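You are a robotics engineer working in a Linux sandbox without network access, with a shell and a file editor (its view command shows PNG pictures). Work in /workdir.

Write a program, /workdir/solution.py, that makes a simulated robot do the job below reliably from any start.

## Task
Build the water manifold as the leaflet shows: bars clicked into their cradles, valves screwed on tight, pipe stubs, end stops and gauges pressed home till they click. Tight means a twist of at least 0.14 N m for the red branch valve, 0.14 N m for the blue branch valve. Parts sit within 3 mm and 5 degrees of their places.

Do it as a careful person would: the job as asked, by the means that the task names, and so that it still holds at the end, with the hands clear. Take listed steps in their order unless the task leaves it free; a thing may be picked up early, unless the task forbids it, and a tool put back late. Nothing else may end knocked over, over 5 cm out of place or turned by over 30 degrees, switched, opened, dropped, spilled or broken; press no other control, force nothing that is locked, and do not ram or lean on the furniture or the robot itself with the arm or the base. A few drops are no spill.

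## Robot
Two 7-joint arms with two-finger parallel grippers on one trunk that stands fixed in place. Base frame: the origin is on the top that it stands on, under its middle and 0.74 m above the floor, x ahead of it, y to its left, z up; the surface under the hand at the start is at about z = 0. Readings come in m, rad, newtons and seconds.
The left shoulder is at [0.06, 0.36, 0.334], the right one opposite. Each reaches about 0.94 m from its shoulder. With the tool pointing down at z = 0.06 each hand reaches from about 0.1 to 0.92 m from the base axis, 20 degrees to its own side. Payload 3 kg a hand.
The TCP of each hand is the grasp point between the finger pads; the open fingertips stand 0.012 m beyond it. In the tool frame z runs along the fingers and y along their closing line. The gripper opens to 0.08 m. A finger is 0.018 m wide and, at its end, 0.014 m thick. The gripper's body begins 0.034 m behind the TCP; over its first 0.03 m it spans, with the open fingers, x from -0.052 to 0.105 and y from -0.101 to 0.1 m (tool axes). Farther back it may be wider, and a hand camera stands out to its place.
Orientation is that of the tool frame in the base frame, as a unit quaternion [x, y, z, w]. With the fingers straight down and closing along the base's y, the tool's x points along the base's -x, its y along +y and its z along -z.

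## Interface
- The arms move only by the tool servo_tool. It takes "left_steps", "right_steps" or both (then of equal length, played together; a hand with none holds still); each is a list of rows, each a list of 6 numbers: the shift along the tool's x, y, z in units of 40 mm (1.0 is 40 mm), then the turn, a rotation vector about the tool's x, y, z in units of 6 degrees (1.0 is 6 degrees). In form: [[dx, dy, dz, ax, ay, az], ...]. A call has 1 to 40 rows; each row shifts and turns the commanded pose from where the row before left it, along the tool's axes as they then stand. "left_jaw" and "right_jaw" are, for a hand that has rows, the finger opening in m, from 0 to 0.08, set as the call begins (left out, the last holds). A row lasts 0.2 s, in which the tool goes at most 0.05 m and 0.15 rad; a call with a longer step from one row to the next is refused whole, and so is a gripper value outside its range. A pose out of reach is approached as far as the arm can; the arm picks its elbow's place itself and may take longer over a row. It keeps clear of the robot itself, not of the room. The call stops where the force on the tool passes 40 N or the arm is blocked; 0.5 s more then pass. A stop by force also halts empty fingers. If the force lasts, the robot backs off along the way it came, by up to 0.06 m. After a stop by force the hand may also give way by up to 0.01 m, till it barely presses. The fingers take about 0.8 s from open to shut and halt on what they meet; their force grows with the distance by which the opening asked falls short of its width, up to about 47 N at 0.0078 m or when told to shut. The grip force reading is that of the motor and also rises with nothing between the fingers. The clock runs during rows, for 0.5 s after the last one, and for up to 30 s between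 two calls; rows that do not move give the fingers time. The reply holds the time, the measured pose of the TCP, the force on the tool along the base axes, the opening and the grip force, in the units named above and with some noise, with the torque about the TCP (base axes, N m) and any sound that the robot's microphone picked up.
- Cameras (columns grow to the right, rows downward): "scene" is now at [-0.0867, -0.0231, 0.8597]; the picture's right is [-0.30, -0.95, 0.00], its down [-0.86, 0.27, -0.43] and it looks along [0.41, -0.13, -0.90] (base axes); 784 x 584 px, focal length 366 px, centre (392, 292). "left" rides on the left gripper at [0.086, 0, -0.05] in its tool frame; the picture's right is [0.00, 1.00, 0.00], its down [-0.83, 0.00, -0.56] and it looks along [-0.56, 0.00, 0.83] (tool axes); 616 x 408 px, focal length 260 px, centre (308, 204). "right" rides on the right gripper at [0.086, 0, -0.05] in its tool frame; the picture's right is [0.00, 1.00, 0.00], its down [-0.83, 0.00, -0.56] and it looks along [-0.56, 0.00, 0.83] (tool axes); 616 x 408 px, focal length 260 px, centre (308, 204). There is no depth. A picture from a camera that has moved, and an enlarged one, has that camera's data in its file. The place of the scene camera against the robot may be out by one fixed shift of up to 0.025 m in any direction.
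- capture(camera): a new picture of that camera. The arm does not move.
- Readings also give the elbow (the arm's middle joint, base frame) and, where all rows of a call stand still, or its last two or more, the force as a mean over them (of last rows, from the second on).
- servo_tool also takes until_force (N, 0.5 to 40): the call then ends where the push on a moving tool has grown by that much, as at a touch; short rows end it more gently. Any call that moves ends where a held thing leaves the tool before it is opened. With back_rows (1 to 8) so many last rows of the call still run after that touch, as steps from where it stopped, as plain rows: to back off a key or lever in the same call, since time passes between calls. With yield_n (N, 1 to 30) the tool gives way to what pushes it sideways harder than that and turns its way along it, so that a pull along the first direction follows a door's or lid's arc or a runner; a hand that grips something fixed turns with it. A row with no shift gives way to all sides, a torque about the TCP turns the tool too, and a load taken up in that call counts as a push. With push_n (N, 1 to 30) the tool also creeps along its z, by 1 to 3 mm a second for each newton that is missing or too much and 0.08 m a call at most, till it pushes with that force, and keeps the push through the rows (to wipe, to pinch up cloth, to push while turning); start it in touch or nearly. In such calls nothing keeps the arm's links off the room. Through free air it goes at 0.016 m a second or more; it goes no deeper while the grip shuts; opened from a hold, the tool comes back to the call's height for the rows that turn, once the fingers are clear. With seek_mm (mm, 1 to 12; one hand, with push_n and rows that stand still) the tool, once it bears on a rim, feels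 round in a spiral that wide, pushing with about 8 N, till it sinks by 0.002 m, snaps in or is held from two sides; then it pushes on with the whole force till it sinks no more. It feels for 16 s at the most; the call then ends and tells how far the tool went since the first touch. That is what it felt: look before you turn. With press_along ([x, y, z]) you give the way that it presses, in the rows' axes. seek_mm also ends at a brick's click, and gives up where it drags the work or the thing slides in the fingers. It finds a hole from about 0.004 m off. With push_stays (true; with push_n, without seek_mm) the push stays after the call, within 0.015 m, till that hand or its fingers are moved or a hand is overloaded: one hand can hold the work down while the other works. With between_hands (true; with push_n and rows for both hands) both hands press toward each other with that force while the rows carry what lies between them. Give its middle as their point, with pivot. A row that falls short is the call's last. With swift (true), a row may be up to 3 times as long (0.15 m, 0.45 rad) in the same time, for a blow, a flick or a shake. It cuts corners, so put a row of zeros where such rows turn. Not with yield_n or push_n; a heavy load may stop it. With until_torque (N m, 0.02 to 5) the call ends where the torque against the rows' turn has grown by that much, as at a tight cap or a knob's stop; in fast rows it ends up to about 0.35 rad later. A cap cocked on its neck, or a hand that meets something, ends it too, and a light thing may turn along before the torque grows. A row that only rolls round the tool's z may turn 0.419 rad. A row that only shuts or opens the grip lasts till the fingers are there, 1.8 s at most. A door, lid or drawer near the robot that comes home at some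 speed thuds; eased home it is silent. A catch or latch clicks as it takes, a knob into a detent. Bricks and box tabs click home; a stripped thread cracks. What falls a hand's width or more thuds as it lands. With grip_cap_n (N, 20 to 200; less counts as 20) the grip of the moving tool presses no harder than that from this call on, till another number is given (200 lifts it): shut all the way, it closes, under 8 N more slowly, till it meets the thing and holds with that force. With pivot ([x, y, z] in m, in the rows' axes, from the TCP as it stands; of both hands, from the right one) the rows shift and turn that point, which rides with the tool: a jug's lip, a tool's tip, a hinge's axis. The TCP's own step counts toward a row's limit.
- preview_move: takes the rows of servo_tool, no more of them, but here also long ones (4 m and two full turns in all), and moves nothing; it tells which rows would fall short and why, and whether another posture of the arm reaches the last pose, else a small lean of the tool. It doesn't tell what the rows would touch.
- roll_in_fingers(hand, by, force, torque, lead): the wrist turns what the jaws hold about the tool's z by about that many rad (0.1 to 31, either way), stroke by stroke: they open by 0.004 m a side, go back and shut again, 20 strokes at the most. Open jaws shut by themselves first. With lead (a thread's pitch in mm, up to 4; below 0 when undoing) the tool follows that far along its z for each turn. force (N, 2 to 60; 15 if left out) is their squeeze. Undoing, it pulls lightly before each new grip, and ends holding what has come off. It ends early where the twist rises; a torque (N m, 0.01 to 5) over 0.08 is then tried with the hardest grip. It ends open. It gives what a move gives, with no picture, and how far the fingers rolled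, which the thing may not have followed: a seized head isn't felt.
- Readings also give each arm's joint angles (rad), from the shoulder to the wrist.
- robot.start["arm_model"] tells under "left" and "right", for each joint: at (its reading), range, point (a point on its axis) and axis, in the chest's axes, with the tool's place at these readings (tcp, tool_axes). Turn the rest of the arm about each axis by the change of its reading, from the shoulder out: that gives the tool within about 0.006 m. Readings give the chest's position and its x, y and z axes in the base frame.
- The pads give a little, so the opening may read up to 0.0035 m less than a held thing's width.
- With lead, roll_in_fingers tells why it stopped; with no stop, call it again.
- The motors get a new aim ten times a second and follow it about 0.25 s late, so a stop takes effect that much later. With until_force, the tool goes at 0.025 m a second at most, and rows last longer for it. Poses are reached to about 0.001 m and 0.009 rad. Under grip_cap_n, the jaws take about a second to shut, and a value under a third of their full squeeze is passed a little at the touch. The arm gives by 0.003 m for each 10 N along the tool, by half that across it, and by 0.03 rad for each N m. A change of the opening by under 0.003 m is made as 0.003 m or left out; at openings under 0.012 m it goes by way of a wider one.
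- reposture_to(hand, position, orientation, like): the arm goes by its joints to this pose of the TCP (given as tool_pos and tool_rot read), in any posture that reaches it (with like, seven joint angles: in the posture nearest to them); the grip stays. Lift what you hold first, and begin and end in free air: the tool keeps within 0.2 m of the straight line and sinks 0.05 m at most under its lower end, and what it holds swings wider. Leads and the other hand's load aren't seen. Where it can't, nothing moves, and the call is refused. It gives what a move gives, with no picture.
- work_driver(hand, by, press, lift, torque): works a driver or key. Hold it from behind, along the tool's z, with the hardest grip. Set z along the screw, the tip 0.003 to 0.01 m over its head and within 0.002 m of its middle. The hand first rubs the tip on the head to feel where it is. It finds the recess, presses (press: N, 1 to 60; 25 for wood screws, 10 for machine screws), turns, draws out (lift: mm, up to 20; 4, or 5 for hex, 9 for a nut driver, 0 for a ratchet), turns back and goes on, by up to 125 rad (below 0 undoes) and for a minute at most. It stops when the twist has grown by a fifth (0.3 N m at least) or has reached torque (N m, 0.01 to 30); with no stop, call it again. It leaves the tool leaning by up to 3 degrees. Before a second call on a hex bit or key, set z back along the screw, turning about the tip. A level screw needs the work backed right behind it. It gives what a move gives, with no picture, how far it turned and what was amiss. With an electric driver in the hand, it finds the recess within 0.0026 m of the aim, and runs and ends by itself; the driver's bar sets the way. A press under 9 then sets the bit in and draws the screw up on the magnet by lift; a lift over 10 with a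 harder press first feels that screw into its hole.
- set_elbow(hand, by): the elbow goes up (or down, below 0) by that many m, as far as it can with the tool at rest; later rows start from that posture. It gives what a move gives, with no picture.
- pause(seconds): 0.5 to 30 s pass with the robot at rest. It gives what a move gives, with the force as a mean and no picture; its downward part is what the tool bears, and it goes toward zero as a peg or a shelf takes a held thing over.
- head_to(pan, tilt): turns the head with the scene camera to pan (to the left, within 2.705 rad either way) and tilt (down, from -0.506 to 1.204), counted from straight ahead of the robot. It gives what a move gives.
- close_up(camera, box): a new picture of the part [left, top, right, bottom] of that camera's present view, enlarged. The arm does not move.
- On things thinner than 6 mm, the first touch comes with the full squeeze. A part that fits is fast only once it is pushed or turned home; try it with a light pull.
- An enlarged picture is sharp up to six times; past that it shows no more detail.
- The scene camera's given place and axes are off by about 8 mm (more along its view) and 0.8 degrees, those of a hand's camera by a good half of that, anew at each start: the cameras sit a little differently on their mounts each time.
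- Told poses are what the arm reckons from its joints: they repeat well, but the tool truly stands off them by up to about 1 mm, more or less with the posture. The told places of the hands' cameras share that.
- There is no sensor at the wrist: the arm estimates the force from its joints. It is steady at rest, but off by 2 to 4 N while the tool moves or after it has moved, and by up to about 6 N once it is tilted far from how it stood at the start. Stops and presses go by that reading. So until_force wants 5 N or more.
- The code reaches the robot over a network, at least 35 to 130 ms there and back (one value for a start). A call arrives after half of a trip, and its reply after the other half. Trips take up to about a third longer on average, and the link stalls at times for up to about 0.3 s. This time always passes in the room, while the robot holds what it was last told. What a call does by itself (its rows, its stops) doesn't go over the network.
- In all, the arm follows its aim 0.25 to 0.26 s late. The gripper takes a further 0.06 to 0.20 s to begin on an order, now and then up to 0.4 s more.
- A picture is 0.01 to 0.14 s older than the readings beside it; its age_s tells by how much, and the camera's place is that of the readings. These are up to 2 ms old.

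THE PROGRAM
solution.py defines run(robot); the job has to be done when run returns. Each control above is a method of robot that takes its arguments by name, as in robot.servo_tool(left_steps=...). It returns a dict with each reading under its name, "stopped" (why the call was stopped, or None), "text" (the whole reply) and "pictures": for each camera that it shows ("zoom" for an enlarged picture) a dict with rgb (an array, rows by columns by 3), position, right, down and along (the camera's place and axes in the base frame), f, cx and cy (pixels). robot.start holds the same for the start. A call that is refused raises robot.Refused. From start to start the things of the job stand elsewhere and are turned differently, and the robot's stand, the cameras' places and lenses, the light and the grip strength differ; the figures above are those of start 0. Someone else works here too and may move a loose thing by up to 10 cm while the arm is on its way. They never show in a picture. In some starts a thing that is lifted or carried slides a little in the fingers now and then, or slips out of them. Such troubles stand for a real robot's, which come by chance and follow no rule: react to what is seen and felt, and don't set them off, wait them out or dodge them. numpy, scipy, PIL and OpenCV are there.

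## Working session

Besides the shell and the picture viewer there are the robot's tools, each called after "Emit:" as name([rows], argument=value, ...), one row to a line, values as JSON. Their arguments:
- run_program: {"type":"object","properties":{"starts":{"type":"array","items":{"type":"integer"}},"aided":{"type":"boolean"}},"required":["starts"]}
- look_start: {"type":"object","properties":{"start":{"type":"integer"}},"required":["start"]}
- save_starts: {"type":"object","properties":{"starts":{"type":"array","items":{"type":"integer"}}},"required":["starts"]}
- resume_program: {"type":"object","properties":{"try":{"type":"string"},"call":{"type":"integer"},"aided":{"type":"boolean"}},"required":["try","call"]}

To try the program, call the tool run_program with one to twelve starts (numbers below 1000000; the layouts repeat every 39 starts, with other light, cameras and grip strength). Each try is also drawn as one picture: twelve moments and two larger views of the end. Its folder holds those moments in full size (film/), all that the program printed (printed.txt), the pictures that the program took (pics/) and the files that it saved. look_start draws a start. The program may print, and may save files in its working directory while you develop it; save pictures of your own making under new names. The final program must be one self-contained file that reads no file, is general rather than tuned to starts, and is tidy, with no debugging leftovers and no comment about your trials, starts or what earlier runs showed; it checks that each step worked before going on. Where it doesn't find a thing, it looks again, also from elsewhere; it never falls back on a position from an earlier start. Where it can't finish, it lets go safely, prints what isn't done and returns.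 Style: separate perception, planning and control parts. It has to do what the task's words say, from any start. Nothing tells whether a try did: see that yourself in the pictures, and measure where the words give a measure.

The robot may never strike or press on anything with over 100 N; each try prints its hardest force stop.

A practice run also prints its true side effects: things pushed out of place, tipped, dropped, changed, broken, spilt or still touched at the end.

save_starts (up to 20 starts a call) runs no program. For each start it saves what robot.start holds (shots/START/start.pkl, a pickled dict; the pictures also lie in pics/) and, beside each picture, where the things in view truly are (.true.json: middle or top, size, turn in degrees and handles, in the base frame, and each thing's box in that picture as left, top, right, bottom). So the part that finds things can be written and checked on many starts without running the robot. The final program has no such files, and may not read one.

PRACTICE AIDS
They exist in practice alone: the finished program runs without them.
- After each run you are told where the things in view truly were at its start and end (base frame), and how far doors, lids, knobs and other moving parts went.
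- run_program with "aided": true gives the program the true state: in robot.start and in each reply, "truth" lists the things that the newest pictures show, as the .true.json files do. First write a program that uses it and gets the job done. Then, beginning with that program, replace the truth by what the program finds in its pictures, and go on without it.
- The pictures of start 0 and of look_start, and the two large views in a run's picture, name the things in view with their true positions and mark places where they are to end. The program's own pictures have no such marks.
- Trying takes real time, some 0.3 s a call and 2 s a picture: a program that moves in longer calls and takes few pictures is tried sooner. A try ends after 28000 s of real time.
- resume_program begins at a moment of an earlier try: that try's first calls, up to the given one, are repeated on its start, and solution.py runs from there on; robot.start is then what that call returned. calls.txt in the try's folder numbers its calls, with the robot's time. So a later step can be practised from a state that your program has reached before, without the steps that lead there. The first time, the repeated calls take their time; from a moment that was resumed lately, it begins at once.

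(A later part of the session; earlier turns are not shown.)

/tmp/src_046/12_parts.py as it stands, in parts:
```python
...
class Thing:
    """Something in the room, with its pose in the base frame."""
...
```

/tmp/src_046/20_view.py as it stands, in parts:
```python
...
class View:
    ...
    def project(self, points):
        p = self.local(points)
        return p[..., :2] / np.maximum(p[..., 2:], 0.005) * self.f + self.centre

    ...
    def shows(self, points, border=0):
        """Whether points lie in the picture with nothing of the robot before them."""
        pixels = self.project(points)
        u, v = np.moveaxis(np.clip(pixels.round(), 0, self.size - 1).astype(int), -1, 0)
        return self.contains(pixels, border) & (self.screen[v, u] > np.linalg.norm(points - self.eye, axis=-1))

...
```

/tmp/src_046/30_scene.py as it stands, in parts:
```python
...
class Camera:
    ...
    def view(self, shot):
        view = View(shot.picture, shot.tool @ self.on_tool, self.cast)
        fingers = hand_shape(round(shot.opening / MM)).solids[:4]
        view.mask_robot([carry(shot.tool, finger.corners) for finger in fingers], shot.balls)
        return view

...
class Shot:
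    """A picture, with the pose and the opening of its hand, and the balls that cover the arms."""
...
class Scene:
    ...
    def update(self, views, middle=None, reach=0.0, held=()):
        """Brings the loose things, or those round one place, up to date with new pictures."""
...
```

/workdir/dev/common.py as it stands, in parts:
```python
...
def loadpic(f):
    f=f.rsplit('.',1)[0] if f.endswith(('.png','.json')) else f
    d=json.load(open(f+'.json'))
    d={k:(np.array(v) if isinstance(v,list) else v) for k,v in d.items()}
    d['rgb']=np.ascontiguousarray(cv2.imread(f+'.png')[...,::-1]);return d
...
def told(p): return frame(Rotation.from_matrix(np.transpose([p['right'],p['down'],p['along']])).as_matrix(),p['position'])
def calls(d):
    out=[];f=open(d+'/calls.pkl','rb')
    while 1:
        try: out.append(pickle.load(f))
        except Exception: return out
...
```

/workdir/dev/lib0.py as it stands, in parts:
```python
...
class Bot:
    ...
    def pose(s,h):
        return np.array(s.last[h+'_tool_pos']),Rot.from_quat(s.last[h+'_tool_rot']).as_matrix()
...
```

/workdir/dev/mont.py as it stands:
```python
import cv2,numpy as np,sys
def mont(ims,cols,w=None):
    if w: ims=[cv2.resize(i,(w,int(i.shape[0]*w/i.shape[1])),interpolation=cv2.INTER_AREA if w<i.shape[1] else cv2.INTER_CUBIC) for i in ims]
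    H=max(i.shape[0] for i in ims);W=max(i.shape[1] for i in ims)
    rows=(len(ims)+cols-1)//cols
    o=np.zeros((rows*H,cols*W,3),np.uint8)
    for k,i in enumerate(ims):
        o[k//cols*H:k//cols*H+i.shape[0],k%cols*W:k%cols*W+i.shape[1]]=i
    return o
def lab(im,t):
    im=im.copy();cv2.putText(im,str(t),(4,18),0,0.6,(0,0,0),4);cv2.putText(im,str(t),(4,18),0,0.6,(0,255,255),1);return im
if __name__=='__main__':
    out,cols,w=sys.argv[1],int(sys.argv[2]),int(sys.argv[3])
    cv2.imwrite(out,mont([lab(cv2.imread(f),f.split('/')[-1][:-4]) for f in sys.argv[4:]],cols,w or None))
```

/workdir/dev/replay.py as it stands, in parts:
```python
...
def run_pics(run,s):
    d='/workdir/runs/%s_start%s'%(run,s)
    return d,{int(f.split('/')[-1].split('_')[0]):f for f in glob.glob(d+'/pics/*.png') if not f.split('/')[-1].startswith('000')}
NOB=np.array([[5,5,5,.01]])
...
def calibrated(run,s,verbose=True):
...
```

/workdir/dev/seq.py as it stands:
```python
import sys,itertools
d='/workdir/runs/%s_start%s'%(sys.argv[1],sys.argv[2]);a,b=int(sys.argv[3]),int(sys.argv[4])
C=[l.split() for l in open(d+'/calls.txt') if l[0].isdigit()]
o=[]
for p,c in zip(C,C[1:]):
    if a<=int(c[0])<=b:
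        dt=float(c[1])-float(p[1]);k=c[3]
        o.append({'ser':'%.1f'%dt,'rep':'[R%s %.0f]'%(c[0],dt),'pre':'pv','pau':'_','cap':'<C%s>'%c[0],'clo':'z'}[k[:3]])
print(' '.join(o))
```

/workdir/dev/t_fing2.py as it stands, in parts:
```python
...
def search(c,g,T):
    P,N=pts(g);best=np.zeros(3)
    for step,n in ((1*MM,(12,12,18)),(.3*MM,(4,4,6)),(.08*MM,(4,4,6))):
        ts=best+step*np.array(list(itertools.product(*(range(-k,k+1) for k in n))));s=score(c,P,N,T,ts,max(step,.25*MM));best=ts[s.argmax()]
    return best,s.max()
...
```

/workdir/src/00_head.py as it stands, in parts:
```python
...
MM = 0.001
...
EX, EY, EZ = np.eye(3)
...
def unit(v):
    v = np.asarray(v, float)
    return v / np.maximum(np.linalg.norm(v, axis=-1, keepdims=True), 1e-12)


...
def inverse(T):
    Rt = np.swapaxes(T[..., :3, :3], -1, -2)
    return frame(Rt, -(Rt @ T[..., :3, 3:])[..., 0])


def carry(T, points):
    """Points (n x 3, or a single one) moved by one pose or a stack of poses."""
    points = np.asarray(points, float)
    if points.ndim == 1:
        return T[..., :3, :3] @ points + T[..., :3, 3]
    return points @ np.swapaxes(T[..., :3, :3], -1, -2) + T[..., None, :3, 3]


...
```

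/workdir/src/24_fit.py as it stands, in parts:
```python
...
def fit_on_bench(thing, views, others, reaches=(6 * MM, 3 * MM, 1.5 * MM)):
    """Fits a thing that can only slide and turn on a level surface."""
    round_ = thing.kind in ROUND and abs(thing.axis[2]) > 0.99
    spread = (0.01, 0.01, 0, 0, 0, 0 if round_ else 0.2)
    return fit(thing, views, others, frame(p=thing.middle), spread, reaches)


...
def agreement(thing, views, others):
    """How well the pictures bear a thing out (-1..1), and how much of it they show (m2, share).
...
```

View /workdir/v/a.png

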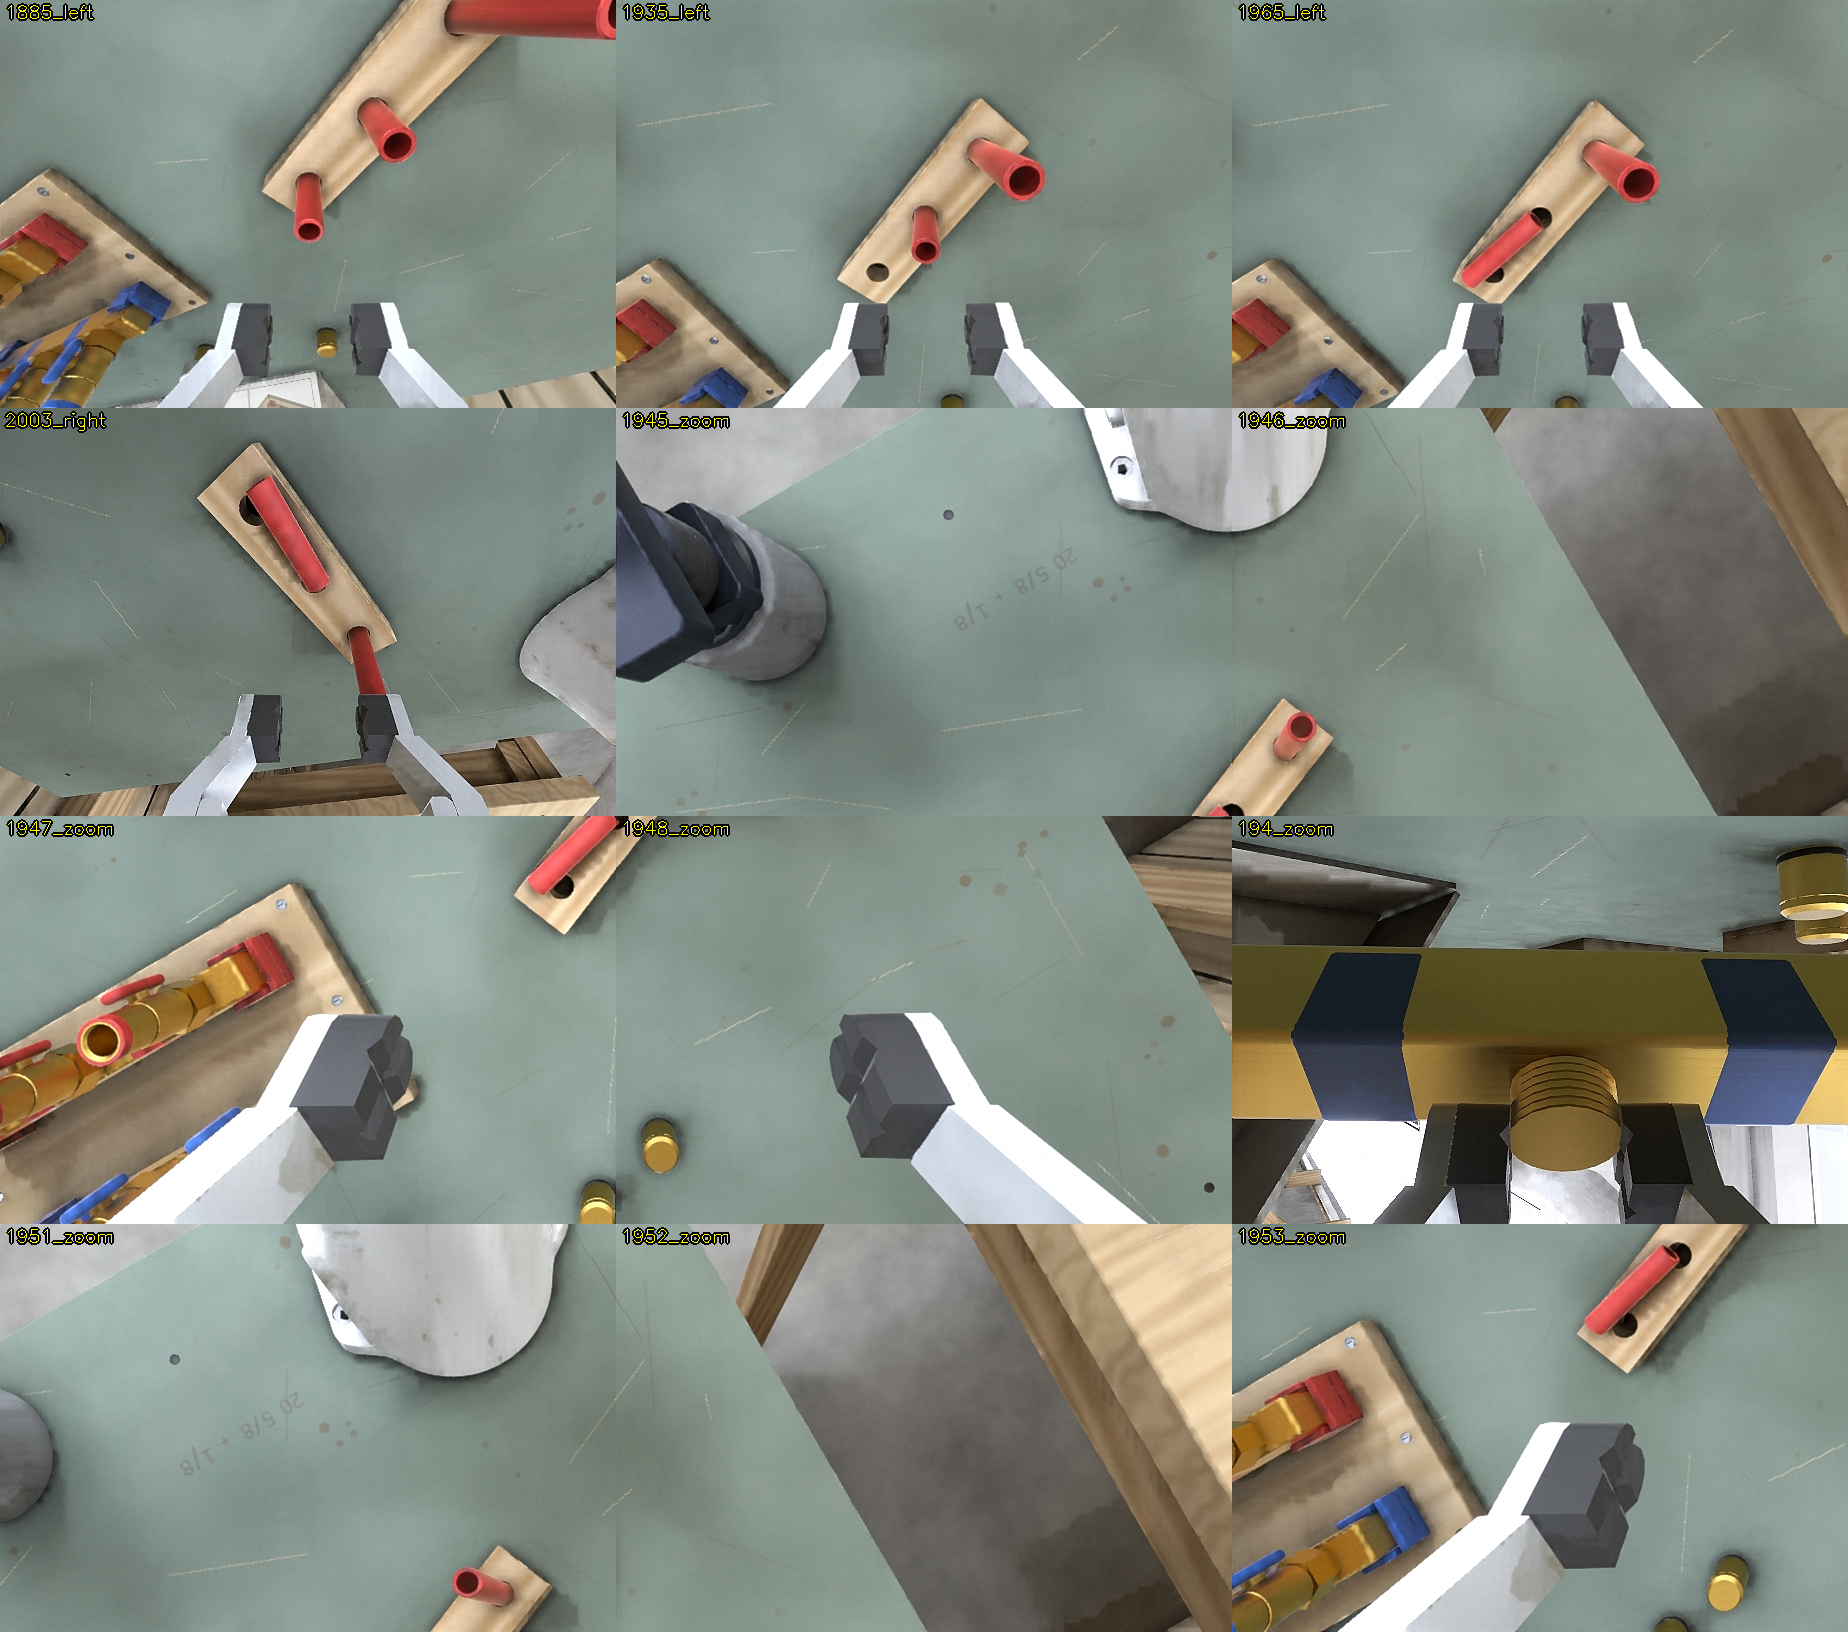

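```bash
cd /workdir/dev && cat > t_heard.py <<'E'
from common import *
cnt=Counter()
for d in sorted(glob.glob('/workdir/runs/04[1-5]_start*')):
    if not os.path.exists(d+'/calls.pkl'): continue
    for n,name,k,r in calls(d):
        if r.get('heard'): cnt[name,str(r['heard']),bool(r.get('stopped'))]+=1
for k,v in cnt.most_common(): print(v,k)
E
timeout 300 python3 t_heard.py; cd ..; grep -a -h -c "PRESS_HOME end stop" runs/04[345]_start*/log.txt | tr '\n' ' '; echo; grep -a -h "  press " runs/04[345]_start*/log.txt | awk '{print $4}' | sort | uniq -c;  grep -a "  press False" runs/04[2345]_start*/log.txt | cut -c6-120 | head -30
```

```text
703 ('servo_tool', 'snap', False)
59 ('servo_tool', 'pop', False)
14 ('reposture_to', 'thud', True)
11 ('servo_tool', 'snap', True)
9 ('servo_tool', 'pop', True)
1 ('reposture_to', 'thud', False)
0 0 0 0 0 0 0 0 6 0 0 0 0 0 0 0 0 0 0 0 0 0 0 0 0 0 0 0 0 0 0 0 0 0 0 0 
     12 False
    441 True
042_start60/log.txt:4771.5 #3561   press False F [-0.0, -2.0, 32.0] zero [2.0, -0.0, 4.0]
042_start62/log.txt: 368.7 #272   press False F [-2.0, -0.0, 35.0] zero [-0.0, 0.0, -0.0]
043_start60/log.txt: 340.2 #242   press False F [-0.0, -1.0, 33.0] zero [0.0, 0.0, 2.0]
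043_start61/log.txt:3622.6 #2693   press False F [-1.0, -1.0, 32.0] zero [-2.0, 1.0, 2.0]
043_start61/log.txt:3671.3 #2728   press False F [-2.0, -1.0, 35.0] zero [-1.0, 3.0, 1.0]
043_start61/log.txt:3708.2 #2755   press False F [-2.0, -2.0, 36.0] zero [1.0, 0.0, 0.0]
043_start61/log.txt:3745.1 #2782   press False F [-2.0, -1.0, 35.0] zero [-0.0, 1.0, 1.0]
043_start61/log.txt:3783.3 #2810   press False F [-1.0, -1.0, 35.0] zero [-1.0, 3.0, 1.0]
043_start61/log.txt:3820.3 #2837   press False F [-2.0, -1.0, 34.0] zero [-1.0, 1.0, 1.0]
043_start61/log.txt:3853.1 #2861   press False F [-4.0, -0.0, 35.0] zero [-1.0, 2.0, 0.0]
043_start62/log.txt: 392.3 #295   press False F [-1.0, -1.0, 36.0] zero [-1.0, 1.0, -0.0]
044_start43/log.txt: 443.3 #306   press False F [-2.0, -3.0, 36.0] zero [-2.0, -0.0, -0.0]
044_start82/log.txt: 459.6 #323   press False F [-1.0, -3.0, 34.0] zero [0.0, 2.0, 2.0]
045_start77/log.txt: 298.6 #221   press False F [-2.0, -2.0, 35.0] zero [-1.0, -0.0, 0.0]
```

```bash
cd /workdir && P=runs/047_start101/pics; python3 dev/seq.py 047 101 1383 1430;  python3 dev/mont.py v/a.png 3 616 $P/1467_right.png $P/1468_zoom.png $P/1743_right.png $P/1757_right.png $P/1758_zoom.png $P/1714_zoom.png $P/2046_left.png $P/2157_right.png $P/2095_left.png 2>&1 | tail -3
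```

```text
<C1383> 1.5 3.3 1.2 0.9 1.8 [R1389 3] [R1390 2] [R1391 2] [R1392 1] pv _ <C1395> z 1.7 _ <C1399> z 1.7 1.1 1.4 1.6 1.5 1.4 3.5 1.4 1.4 1.3 1.4 1.3 1.4 1.4 1.3 1.6 1.6 2.5 [R1419 1] [R1420 2] [R1421 2] [R1422 2] [R1423 1] [R1424 2] [R1425 2] [R1426 2] [R1427 1] pv _ <C1430>
```

View /workdir/v/a.png

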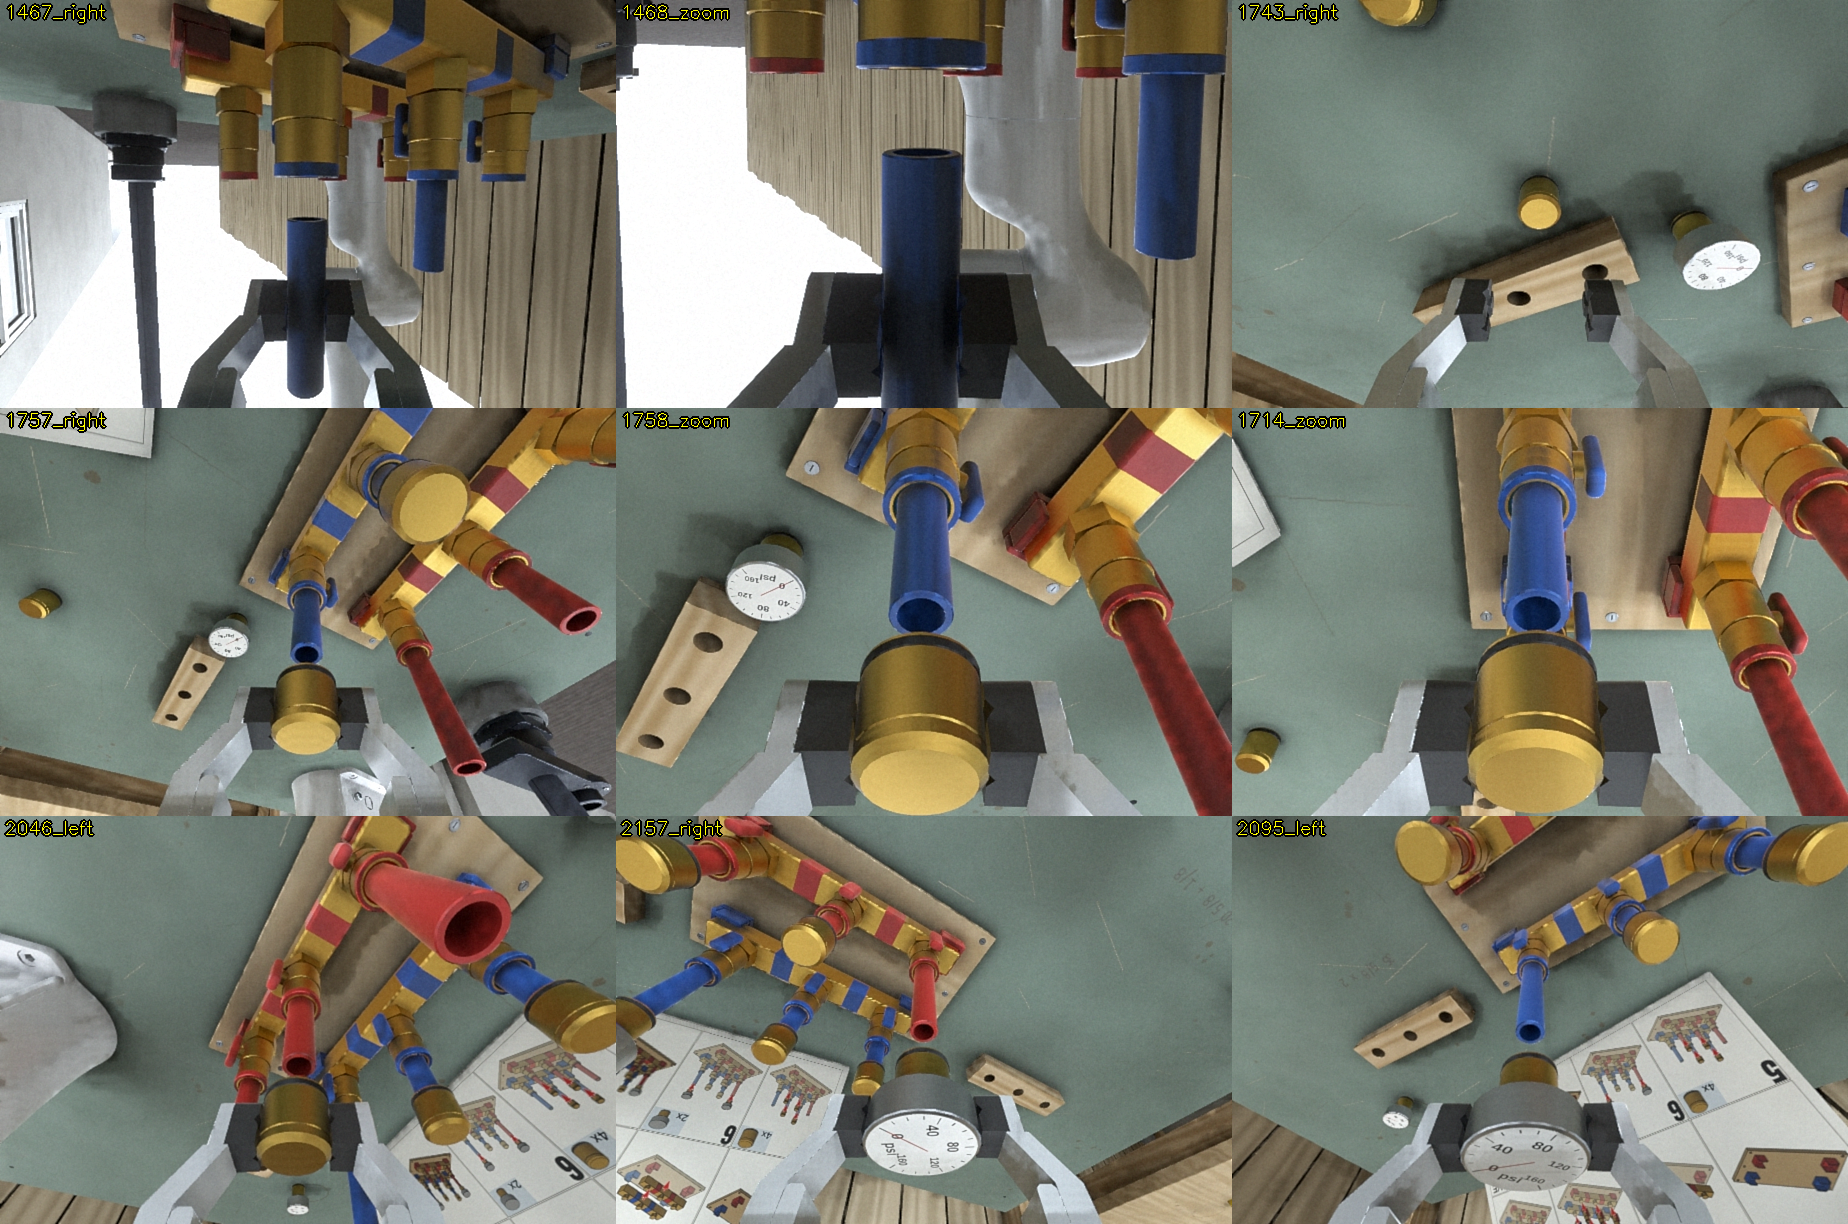

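```bash
cd /workdir && grep -a -n "PLAN\|heard [sp]\|PRESS_HOME\|SETBACK\|  press \|SEEK\|release at\|on: \|END" runs/043_start61/log.txt | awk -F: '$1>0' | sed -n '/short stub/,$p' | cut -c1-175 | head -90
```

```text
220:3008.6 #2242 PLAN blue short stub 1s right mount blue short stub [372.3, -530.2, 40.0] w 16.0 lean [0.0, 0.0] to [362.5, -249.4, 146.0] cost 3.5
227:3063.4 #2282   on: above 1.7 F [-0.8, 0.9, 9.5]
228:3066.1 #2285     servo None heard snap pos [364.0, -250.9, 147.0] F [-1.3, 2.6, 11.4] w 0.0159
229:3067.5 #2285   press True F [-2.0, 2.0, 10.0] zero [-0.0, 0.0, 2.0]
230:3071.6 #2288   release at home+ [-0.4, 0.2, 0.7] [0.0, -0.2, -0.0]
231:3075.3 #2290 PLAN blue short stub 1s right mount blue short stub [379.5, -590.1, 40.0] w 16.0 lean [0.0, 0.0] to [362.6, -169.4, 146.0] cost 2.1
235:3092.7 #2302 SETBACK right the right arm was stopped: stopped (right hand): the held thing left the tool; the commanded pose is now the measured one w 0.0
239:3105.6 #2322 PLAN blue short stub 5s right carry blue short stub [450.1, -393.4, 8.0] w 16.0 lean [0.0, 0.0] to [178.3, -783.5, 14.2] cost 4.3
243:3144.5 #2347 PLAN blue short stub 1s right mount blue short stub [178.3, -783.1, 8.0] w 16.0 lean [28.0, 62.0] to [370.4, -164.9, 146.0] cost 8.6
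251:3189.9 #2378   SEEK left 1.3 [-1.2, -0.9, 1.3]
252:3189.9 #2378   on: above 1.3 F [-1.7, 1.8, 4.7]
253:3196.7 #2384     servo None heard snap pos [370.2, -166.2, 145.5] F [0.6, -0.6, 18.7] w 0.0144
254:3198.1 #2384   press True F [-0.0, -0.0, 17.0] zero [1.0, -0.0, 1.0]
255:3205.0 #2389   release at home+ [-0.8, 0.1, 0.3] [-0.2, -0.5, -0.7]
256:3208.7 #2391 PLAN red short stub 2s left mount red short stub [424.2, -2.6, 40.0] w 16.0 lean [0.0, 0.0] to [267.8, -329.3, 146.0] cost 5.0
263:3273.6 #2435   on: above 0.7 F [-0.3, 3.8, 8.2]
264:3277.7 #2439     servo None heard snap pos [269.0, -329.6, 146.1] F [0.1, 0.5, 12.1] w 0.0155
265:3279.1 #2439   press True F [0.0, 1.0, 12.0] zero [-0.0, 0.0, -0.0]
266:3285.9 #2444   release at home+ [0.5, 0.7, -0.4] [-0.2, -0.1, -0.2]
267:3289.1 #2446 PLAN red short stub 1s left mount red short stub [422.0, 56.4, 40.0] w 16.0 lean [0.0, 0.0] to [267.9, -249.3, 146.0] cost 2.4
274:3338.3 #2483   on: above 0.9 F [-1.6, 2.7, 9.6]
275:3352.0 #2494     servo None heard snap pos [268.8, -249.8, 146.3] F [-0.4, 2.2, 27.9] w 0.0155
276:3353.3 #2494   press True F [-0.0, 2.0, 28.0] zero [0.0, -0.0, 0.0]
277:3362.9 #2501   release at home+ [-0.2, 0.5, -0.7] [-0.3, -0.2, 0.0]
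278:3366.1 #2503 PLAN blue long stub 1s right mount blue long stub [385.8, -649.5, 55.0] w 16.0 lean [0.0, 0.0] to [362.4, -329.4, 176.0] cost 3.8
285:3416.7 #2540   on: above 1.7 F [-2.0, 1.1, 6.4]
286:3420.8 #2544     servo None heard snap pos [362.5, -329.4, 176.6] F [-2.8, 0.1, 14.9] w 0.0155
287:3422.2 #2544   press True F [-3.0, -0.0, 14.0] zero [0.0, 0.0, 1.0]
288:3426.3 #2547   release at home+ [-0.4, 0.2, 0.3] [0.1, -0.4, 0.0]
289:3429.3 #2549 PLAN red long stub 1s left mount red long stub [419.7, 117.0, 55.0] w 16.0 lean [0.0, 0.0] to [268.0, -169.3, 176.0] cost 2.4
297:3474.8 #2582   SEEK left 0.7 [-0.2, 0.2, 0.7]
298:3474.8 #2582   on: above 0.7 F [-0.4, 2.0, 5.6]
299:3484.4 #2590     servo None heard snap pos [268.6, -171.0, 176.6] F [-2.3, 1.8, 17.5] w 0.0159
300:3485.8 #2590   press True F [-2.0, 2.0, 17.0] zero [-0.0, 0.0, 1.0]
301:3494.0 #2596   release at home+ [-0.6, 0.7, -0.8] [-0.6, -2.0, -0.1]
302:3496.9 #2598 PLAN end stop 1s right mount end stop [444.7, -553.4, 12.5] w 24.8 lean [0.0, 0.0] to [362.5, -249.4, 154.5] cost 3.6
309:3545.9 #2635   on: above 1.6 F [-2.8, 0.4, 7.6]
310:3551.3 #2640     servo None heard snap pos [362.8, -250.0, 154.7] F [-1.4, -0.2, 17.5] w 0.0241
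311:3552.7 #2640   press True F [-2.0, -0.0, 19.0] zero [1.0, 0.0, -1.0]
312:3559.6 #2645   release at home+ [-0.6, 0.7, 0.6] [-0.2, -0.1, -0.2]
313:3562.5 #2647 PLAN end stop 1s right mount end stop [496.4, 46.3, 12.5] w 24.8 lean [0.0, 0.0] to [362.6, -169.4, 154.5] cost 2.8
320:3604.8 #2680   on: above 0.2 F [-0.1, 0.2, 6.8]
321:3622.6 #2693   press False F [-1.0, -1.0, 32.0] zero [-2.0, 1.0, 2.0]
322:3632.2 #2700   release at home+ [0.7, -0.2, -0.3] [-0.0, -0.2, -0.0]
323:3635.2 #2702 PRESS_HOME end stop 9 10
325:3671.3 #2728   press False F [-2.0, -1.0, 35.0] zero [-1.0, 3.0, 1.0]
327:3673.9 #2730 PRESS_HOME end stop 9 10
329:3708.2 #2755   press False F [-2.0, -2.0, 36.0] zero [1.0, 0.0, 0.0]
331:3710.8 #2757 PRESS_HOME end stop 9 10
333:3745.1 #2782   press False F [-2.0, -1.0, 35.0] zero [-0.0, 1.0, 1.0]
335:3747.7 #2784 PRESS_HOME end stop 9 10
337:3783.3 #2810   press False F [-1.0, -1.0, 35.0] zero [-1.0, 3.0, 1.0]
339:3785.9 #2812 PRESS_HOME end stop 9 10
341:3820.3 #2837   press False F [-2.0, -1.0, 34.0] zero [-1.0, 1.0, 1.0]
343:3822.9 #2839 PRESS_HOME end stop 9 10
345:3853.1 #2861   press False F [-4.0, -0.0, 35.0] zero [-1.0, 2.0, 0.0]
362:3859.4 #2865 END ['end stop', 'end stop', 'end stop', 'gauge', 'gauge'] real 5443 cpu 308
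```

```bash
cd /workdir && for f in runs/0[34]*_start*/log.txt; do python3 - "$f" <<'E'
import sys,re
L=open(sys.argv[1],errors='ignore').read().split('\n');last=None
for i,l in enumerate(L):
    m=re.search(r'PLAN \w+ \w+ stub \d+s (\w+) mount (\w+ \w+) stub \[(.*?)\].*lean \[(.*?)\] to \[(.*?)\]',l)
    if m:
        p=eval(m[3]);to=eval(m[5])
        if abs(p[2]-40)>2 and abs(p[2]-55)>2:
            nxt=next((k for k in range(i+1,len(L)) if 'PLAN' in L[k]),len(L));ok=any('heard snap' in x for x in L[i:nxt])
            if not ok: continue
            res=[]
            for k in range(nxt,len(L)):
                m2=re.search(r'PLAN (end stop|gauge) \d+s \w+ mount .* to \[(.*?)\]',L[k])
                if m2:
                    t=eval(m2[2])
                    if abs(t[0]-to[0])<25 and abs(t[1]-to[1])<25:
                        e=next((j for j in range(k+1,len(L)) if 'PLAN' in L[j]),len(L));res.append(('snap' if any('heard snap' in x for x in L[k:e]) else 'NONE',[x.split('above')[1][:5] for x in L[k:e] if 'on: above' in x]))
            print(sys.argv[1][5:-8],m[2],p,m[4],res)
E
done; grep -a -c "SETBACK.*\(left the tool\|slipped\)" runs/04[1-5]_start*/log.txt | awk -F: '{s+=$2;n++} END{print s,"slips in",n}'; grep -a -h -B12 "SETBACK.*\(left the tool\|slipped\)" runs/04[1-5]_start*/log.txt | grep -a -o "\(mount\|carry\) [a-z ]*\[" | sort | uniq -c
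```

```text
030_start26 blue long (456.8, 8.8, 50.0) 0.0, 0.1 [('snap', [])]
033_start21 red short (299.6, 22.5, 35.0) 0.0, 0.0 [('snap', [])]
037_start39 blue short (423.6, -408.0, 35.0) 0.0, 0.0 [('snap', [' 1.4 '])]
037_start39 blue short (425.5, -491.6, 35.0) 0.0, 0.0 [('snap', [' 1.2 '])]
041_start61 blue short (176.4, -794.0, 8.0) 48.0, 42.0 [('snap', [' 1.4 '])]
043_start61 blue short (178.3, -783.1, 8.0) 28.0, 62.0 [('NONE', [' 0.2 '])]
75 slips in 60
     12 carry blue bar [
     26 carry blue valve [
     28 carry red valve [
      5 mount blue bar [
      2 mount blue short stub [
      8 mount blue valve [
      5 mount end stop [
      2 mount gauge [
      3 mount red bar [
      1 mount red long stub [
      3 mount red short stub [
     10 mount red valve [
```

```bash
cd /workdir && python3 - <<'E'
import cv2,numpy as np
P='runs/047_start101/pics/'
def c(f,x0,y0,x1,y1,g=1.0):
    im=cv2.imread(P+f)[y0:y1,x0:x1].astype(float)/255;im=(im**g*255).astype('u1');return cv2.resize(im,(450,450),interpolation=cv2.INTER_CUBIC)
Q='runs/047_start111/pics/'
a=[c('1468_zoom.png',230,100,380,250,.5),c('1468_zoom.png',470,160,616,306,.5),c('1758_zoom.png',230,110,380,260,.8),c('1714_zoom.png',230,110,380,260,.8)]
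b=[c('1451_right.png',208,100,408,300),c('1417_zoom.png',158,50,458,350),c('2046_left.png',350,10,520,180)]
P=Q;b.append(c('2003_right.png',220,55,360,195))
cv2.imwrite('v/a.png',np.vstack([np.hstack(a),np.hstack(b)]))
E
```

```text
(no output)
```

View /workdir/v/a.png

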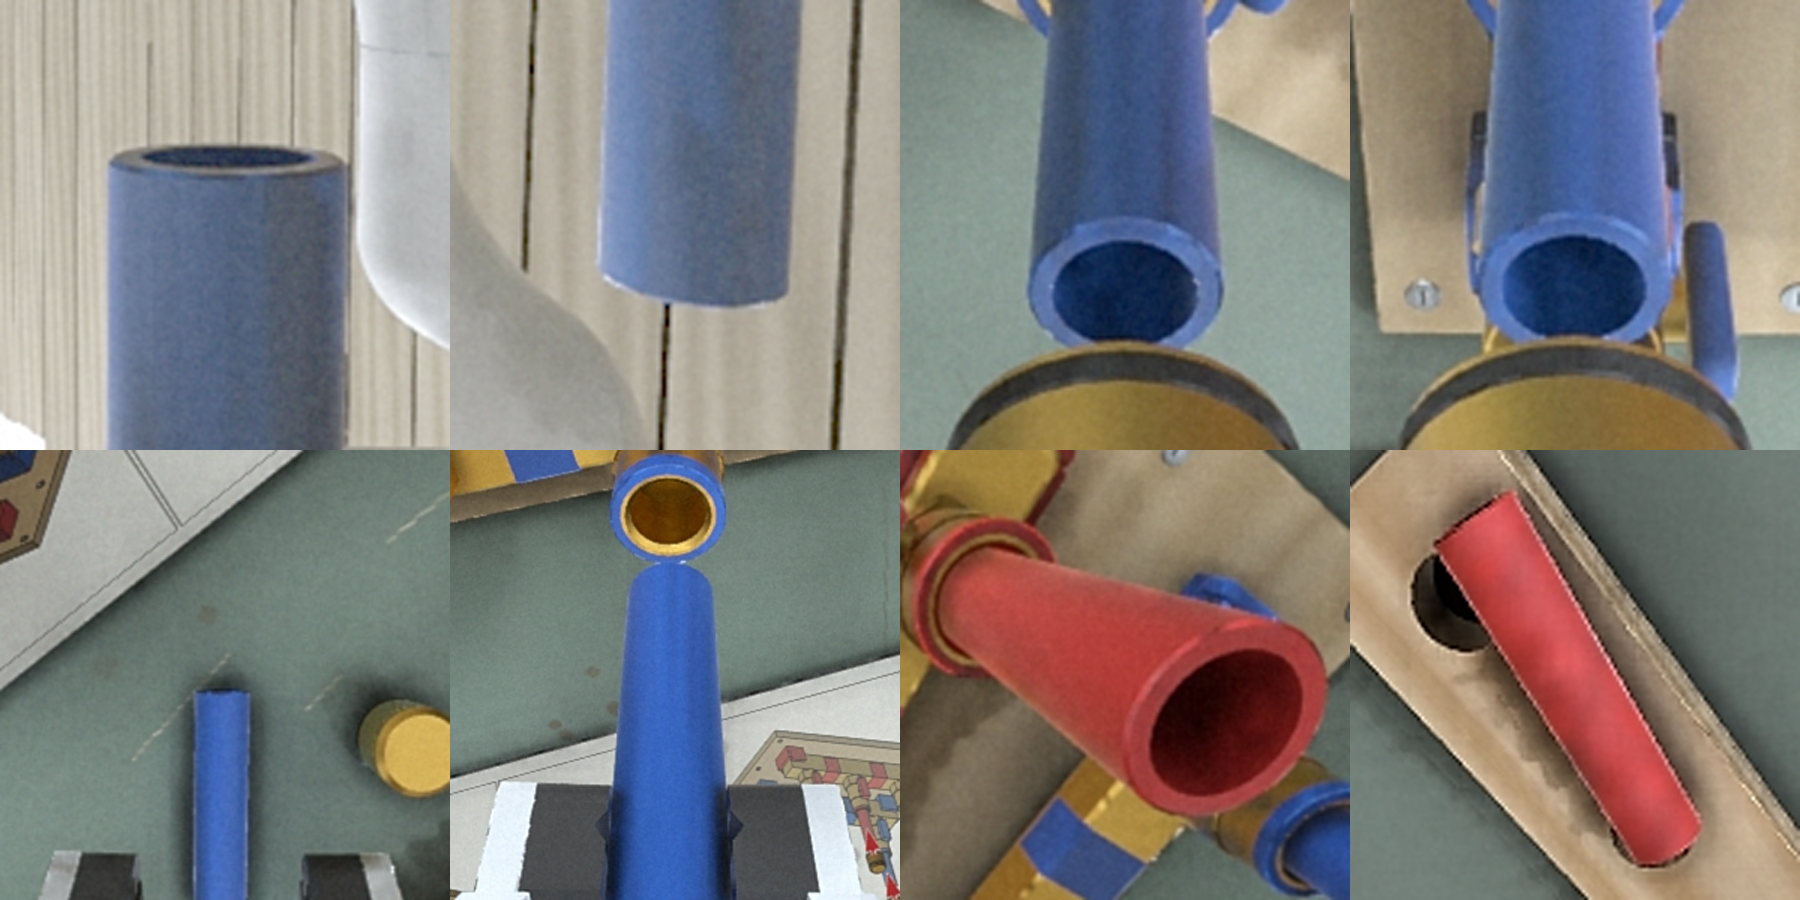

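```bash
cd /workdir && cat > dev/t_tex.py <<'E'
from replay import *
def unwrap(v,pose,L,z0=0):
    th=np.radians(np.arange(0,360,3));z=np.arange(z0,L,.5)*MM
    n=np.stack([np.cos(th),np.sin(th),0*th],-1);P=carry(pose,(8*MM*n[:,None]+z[None,:,None]*EZ).reshape(-1,3)).reshape(len(th),len(z),3)
    face=(unit(v.eye-P)*(n@pose[:3,:3].T)[:,None]).sum(-1)
    im=cv2.remap(v.rgb.astype('f4').max(-1),v.project(P).astype('f4'),None,cv2.INTER_LINEAR);ok=(face>.25)&v.shows(P)
    l=np.log(im+5);l-=(l*ok).sum(1,keepdims=True)/(ok.sum(1,keepdims=True)+1e-6)
    return l*ok,ok
if __name__=='__main__':
    rows=[]
    for s in map(int,sys.argv[1:]):
        st,cams,base,shots,arms,sc,wide=calibrated('047',s,False);sc.update(wide)
        d,P=run_pics('047',s);stubs=[t for t in sc.loose if t.racked];tiles=[]
        cand=[]
        for k,f in sorted(P.items()):
            if 'zoom' in f: continue
            j=json.load(open(f[:-4]+'.json'));cand.append((k,f,np.array(j['position']),np.array(j['along'])))
        for t in stubs:
            rack=min((r for r in sc.loose if r.kind=='rack'),key=lambda r:np.linalg.norm(r.middle-t.middle))
            best=[]
            for k,f,p,a in cand:
                if np.linalg.norm(p-t.middle)<.2 and unit(t.middle-p)@a>.75:
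                    h='left' if 'left' in f else 'right';pic=loadpic(f);v=cams[h].view(Shot(pic,told(pic)@inverse(base[h]),.03,NOB))
                    if agreement(t,[v],[rack])[0]>.8:
                        u=Thing(t.kind,t.colour,t.pose);fit_on_bench(u,[v],[rack]);l,ok=unwrap(v,u.pose,70,22);best.append((ok.sum(),l))
            if best: tiles.append(lab(cv2.cvtColor(cv2.resize((128+600*max(best,key=lambda b:b[0])[1]).clip(0,255).astype('u1'),None,fx=3,fy=3),8),'%d %s'%(s,t)))
        rows.append(np.hstack(tiles+[0*tiles[0]]*(6-len(tiles))))
    cv2.imwrite('../v/a.png',np.vstack(rows))
E
cd dev; grep -n "def lab" -A4 mont.py; timeout 500 python3 t_tex.py 100 102 103
```

```text
10:def lab(im,t):
11-    im=im.copy();cv2.putText(im,str(t),(4,18),0,0.6,(0,0,0),4);cv2.putText(im,str(t),(4,18),0,0.6,(0,255,255),1);return im
12-if __name__=='__main__':
13-    out,cols,w=sys.argv[1],int(sys.argv[2]),int(sys.argv[3])
14-    cv2.imwrite(out,mont([lab(cv2.imread(f),f.split('/')[-1][:-4]) for f in sys.argv[4:]],cols,w or None))
```

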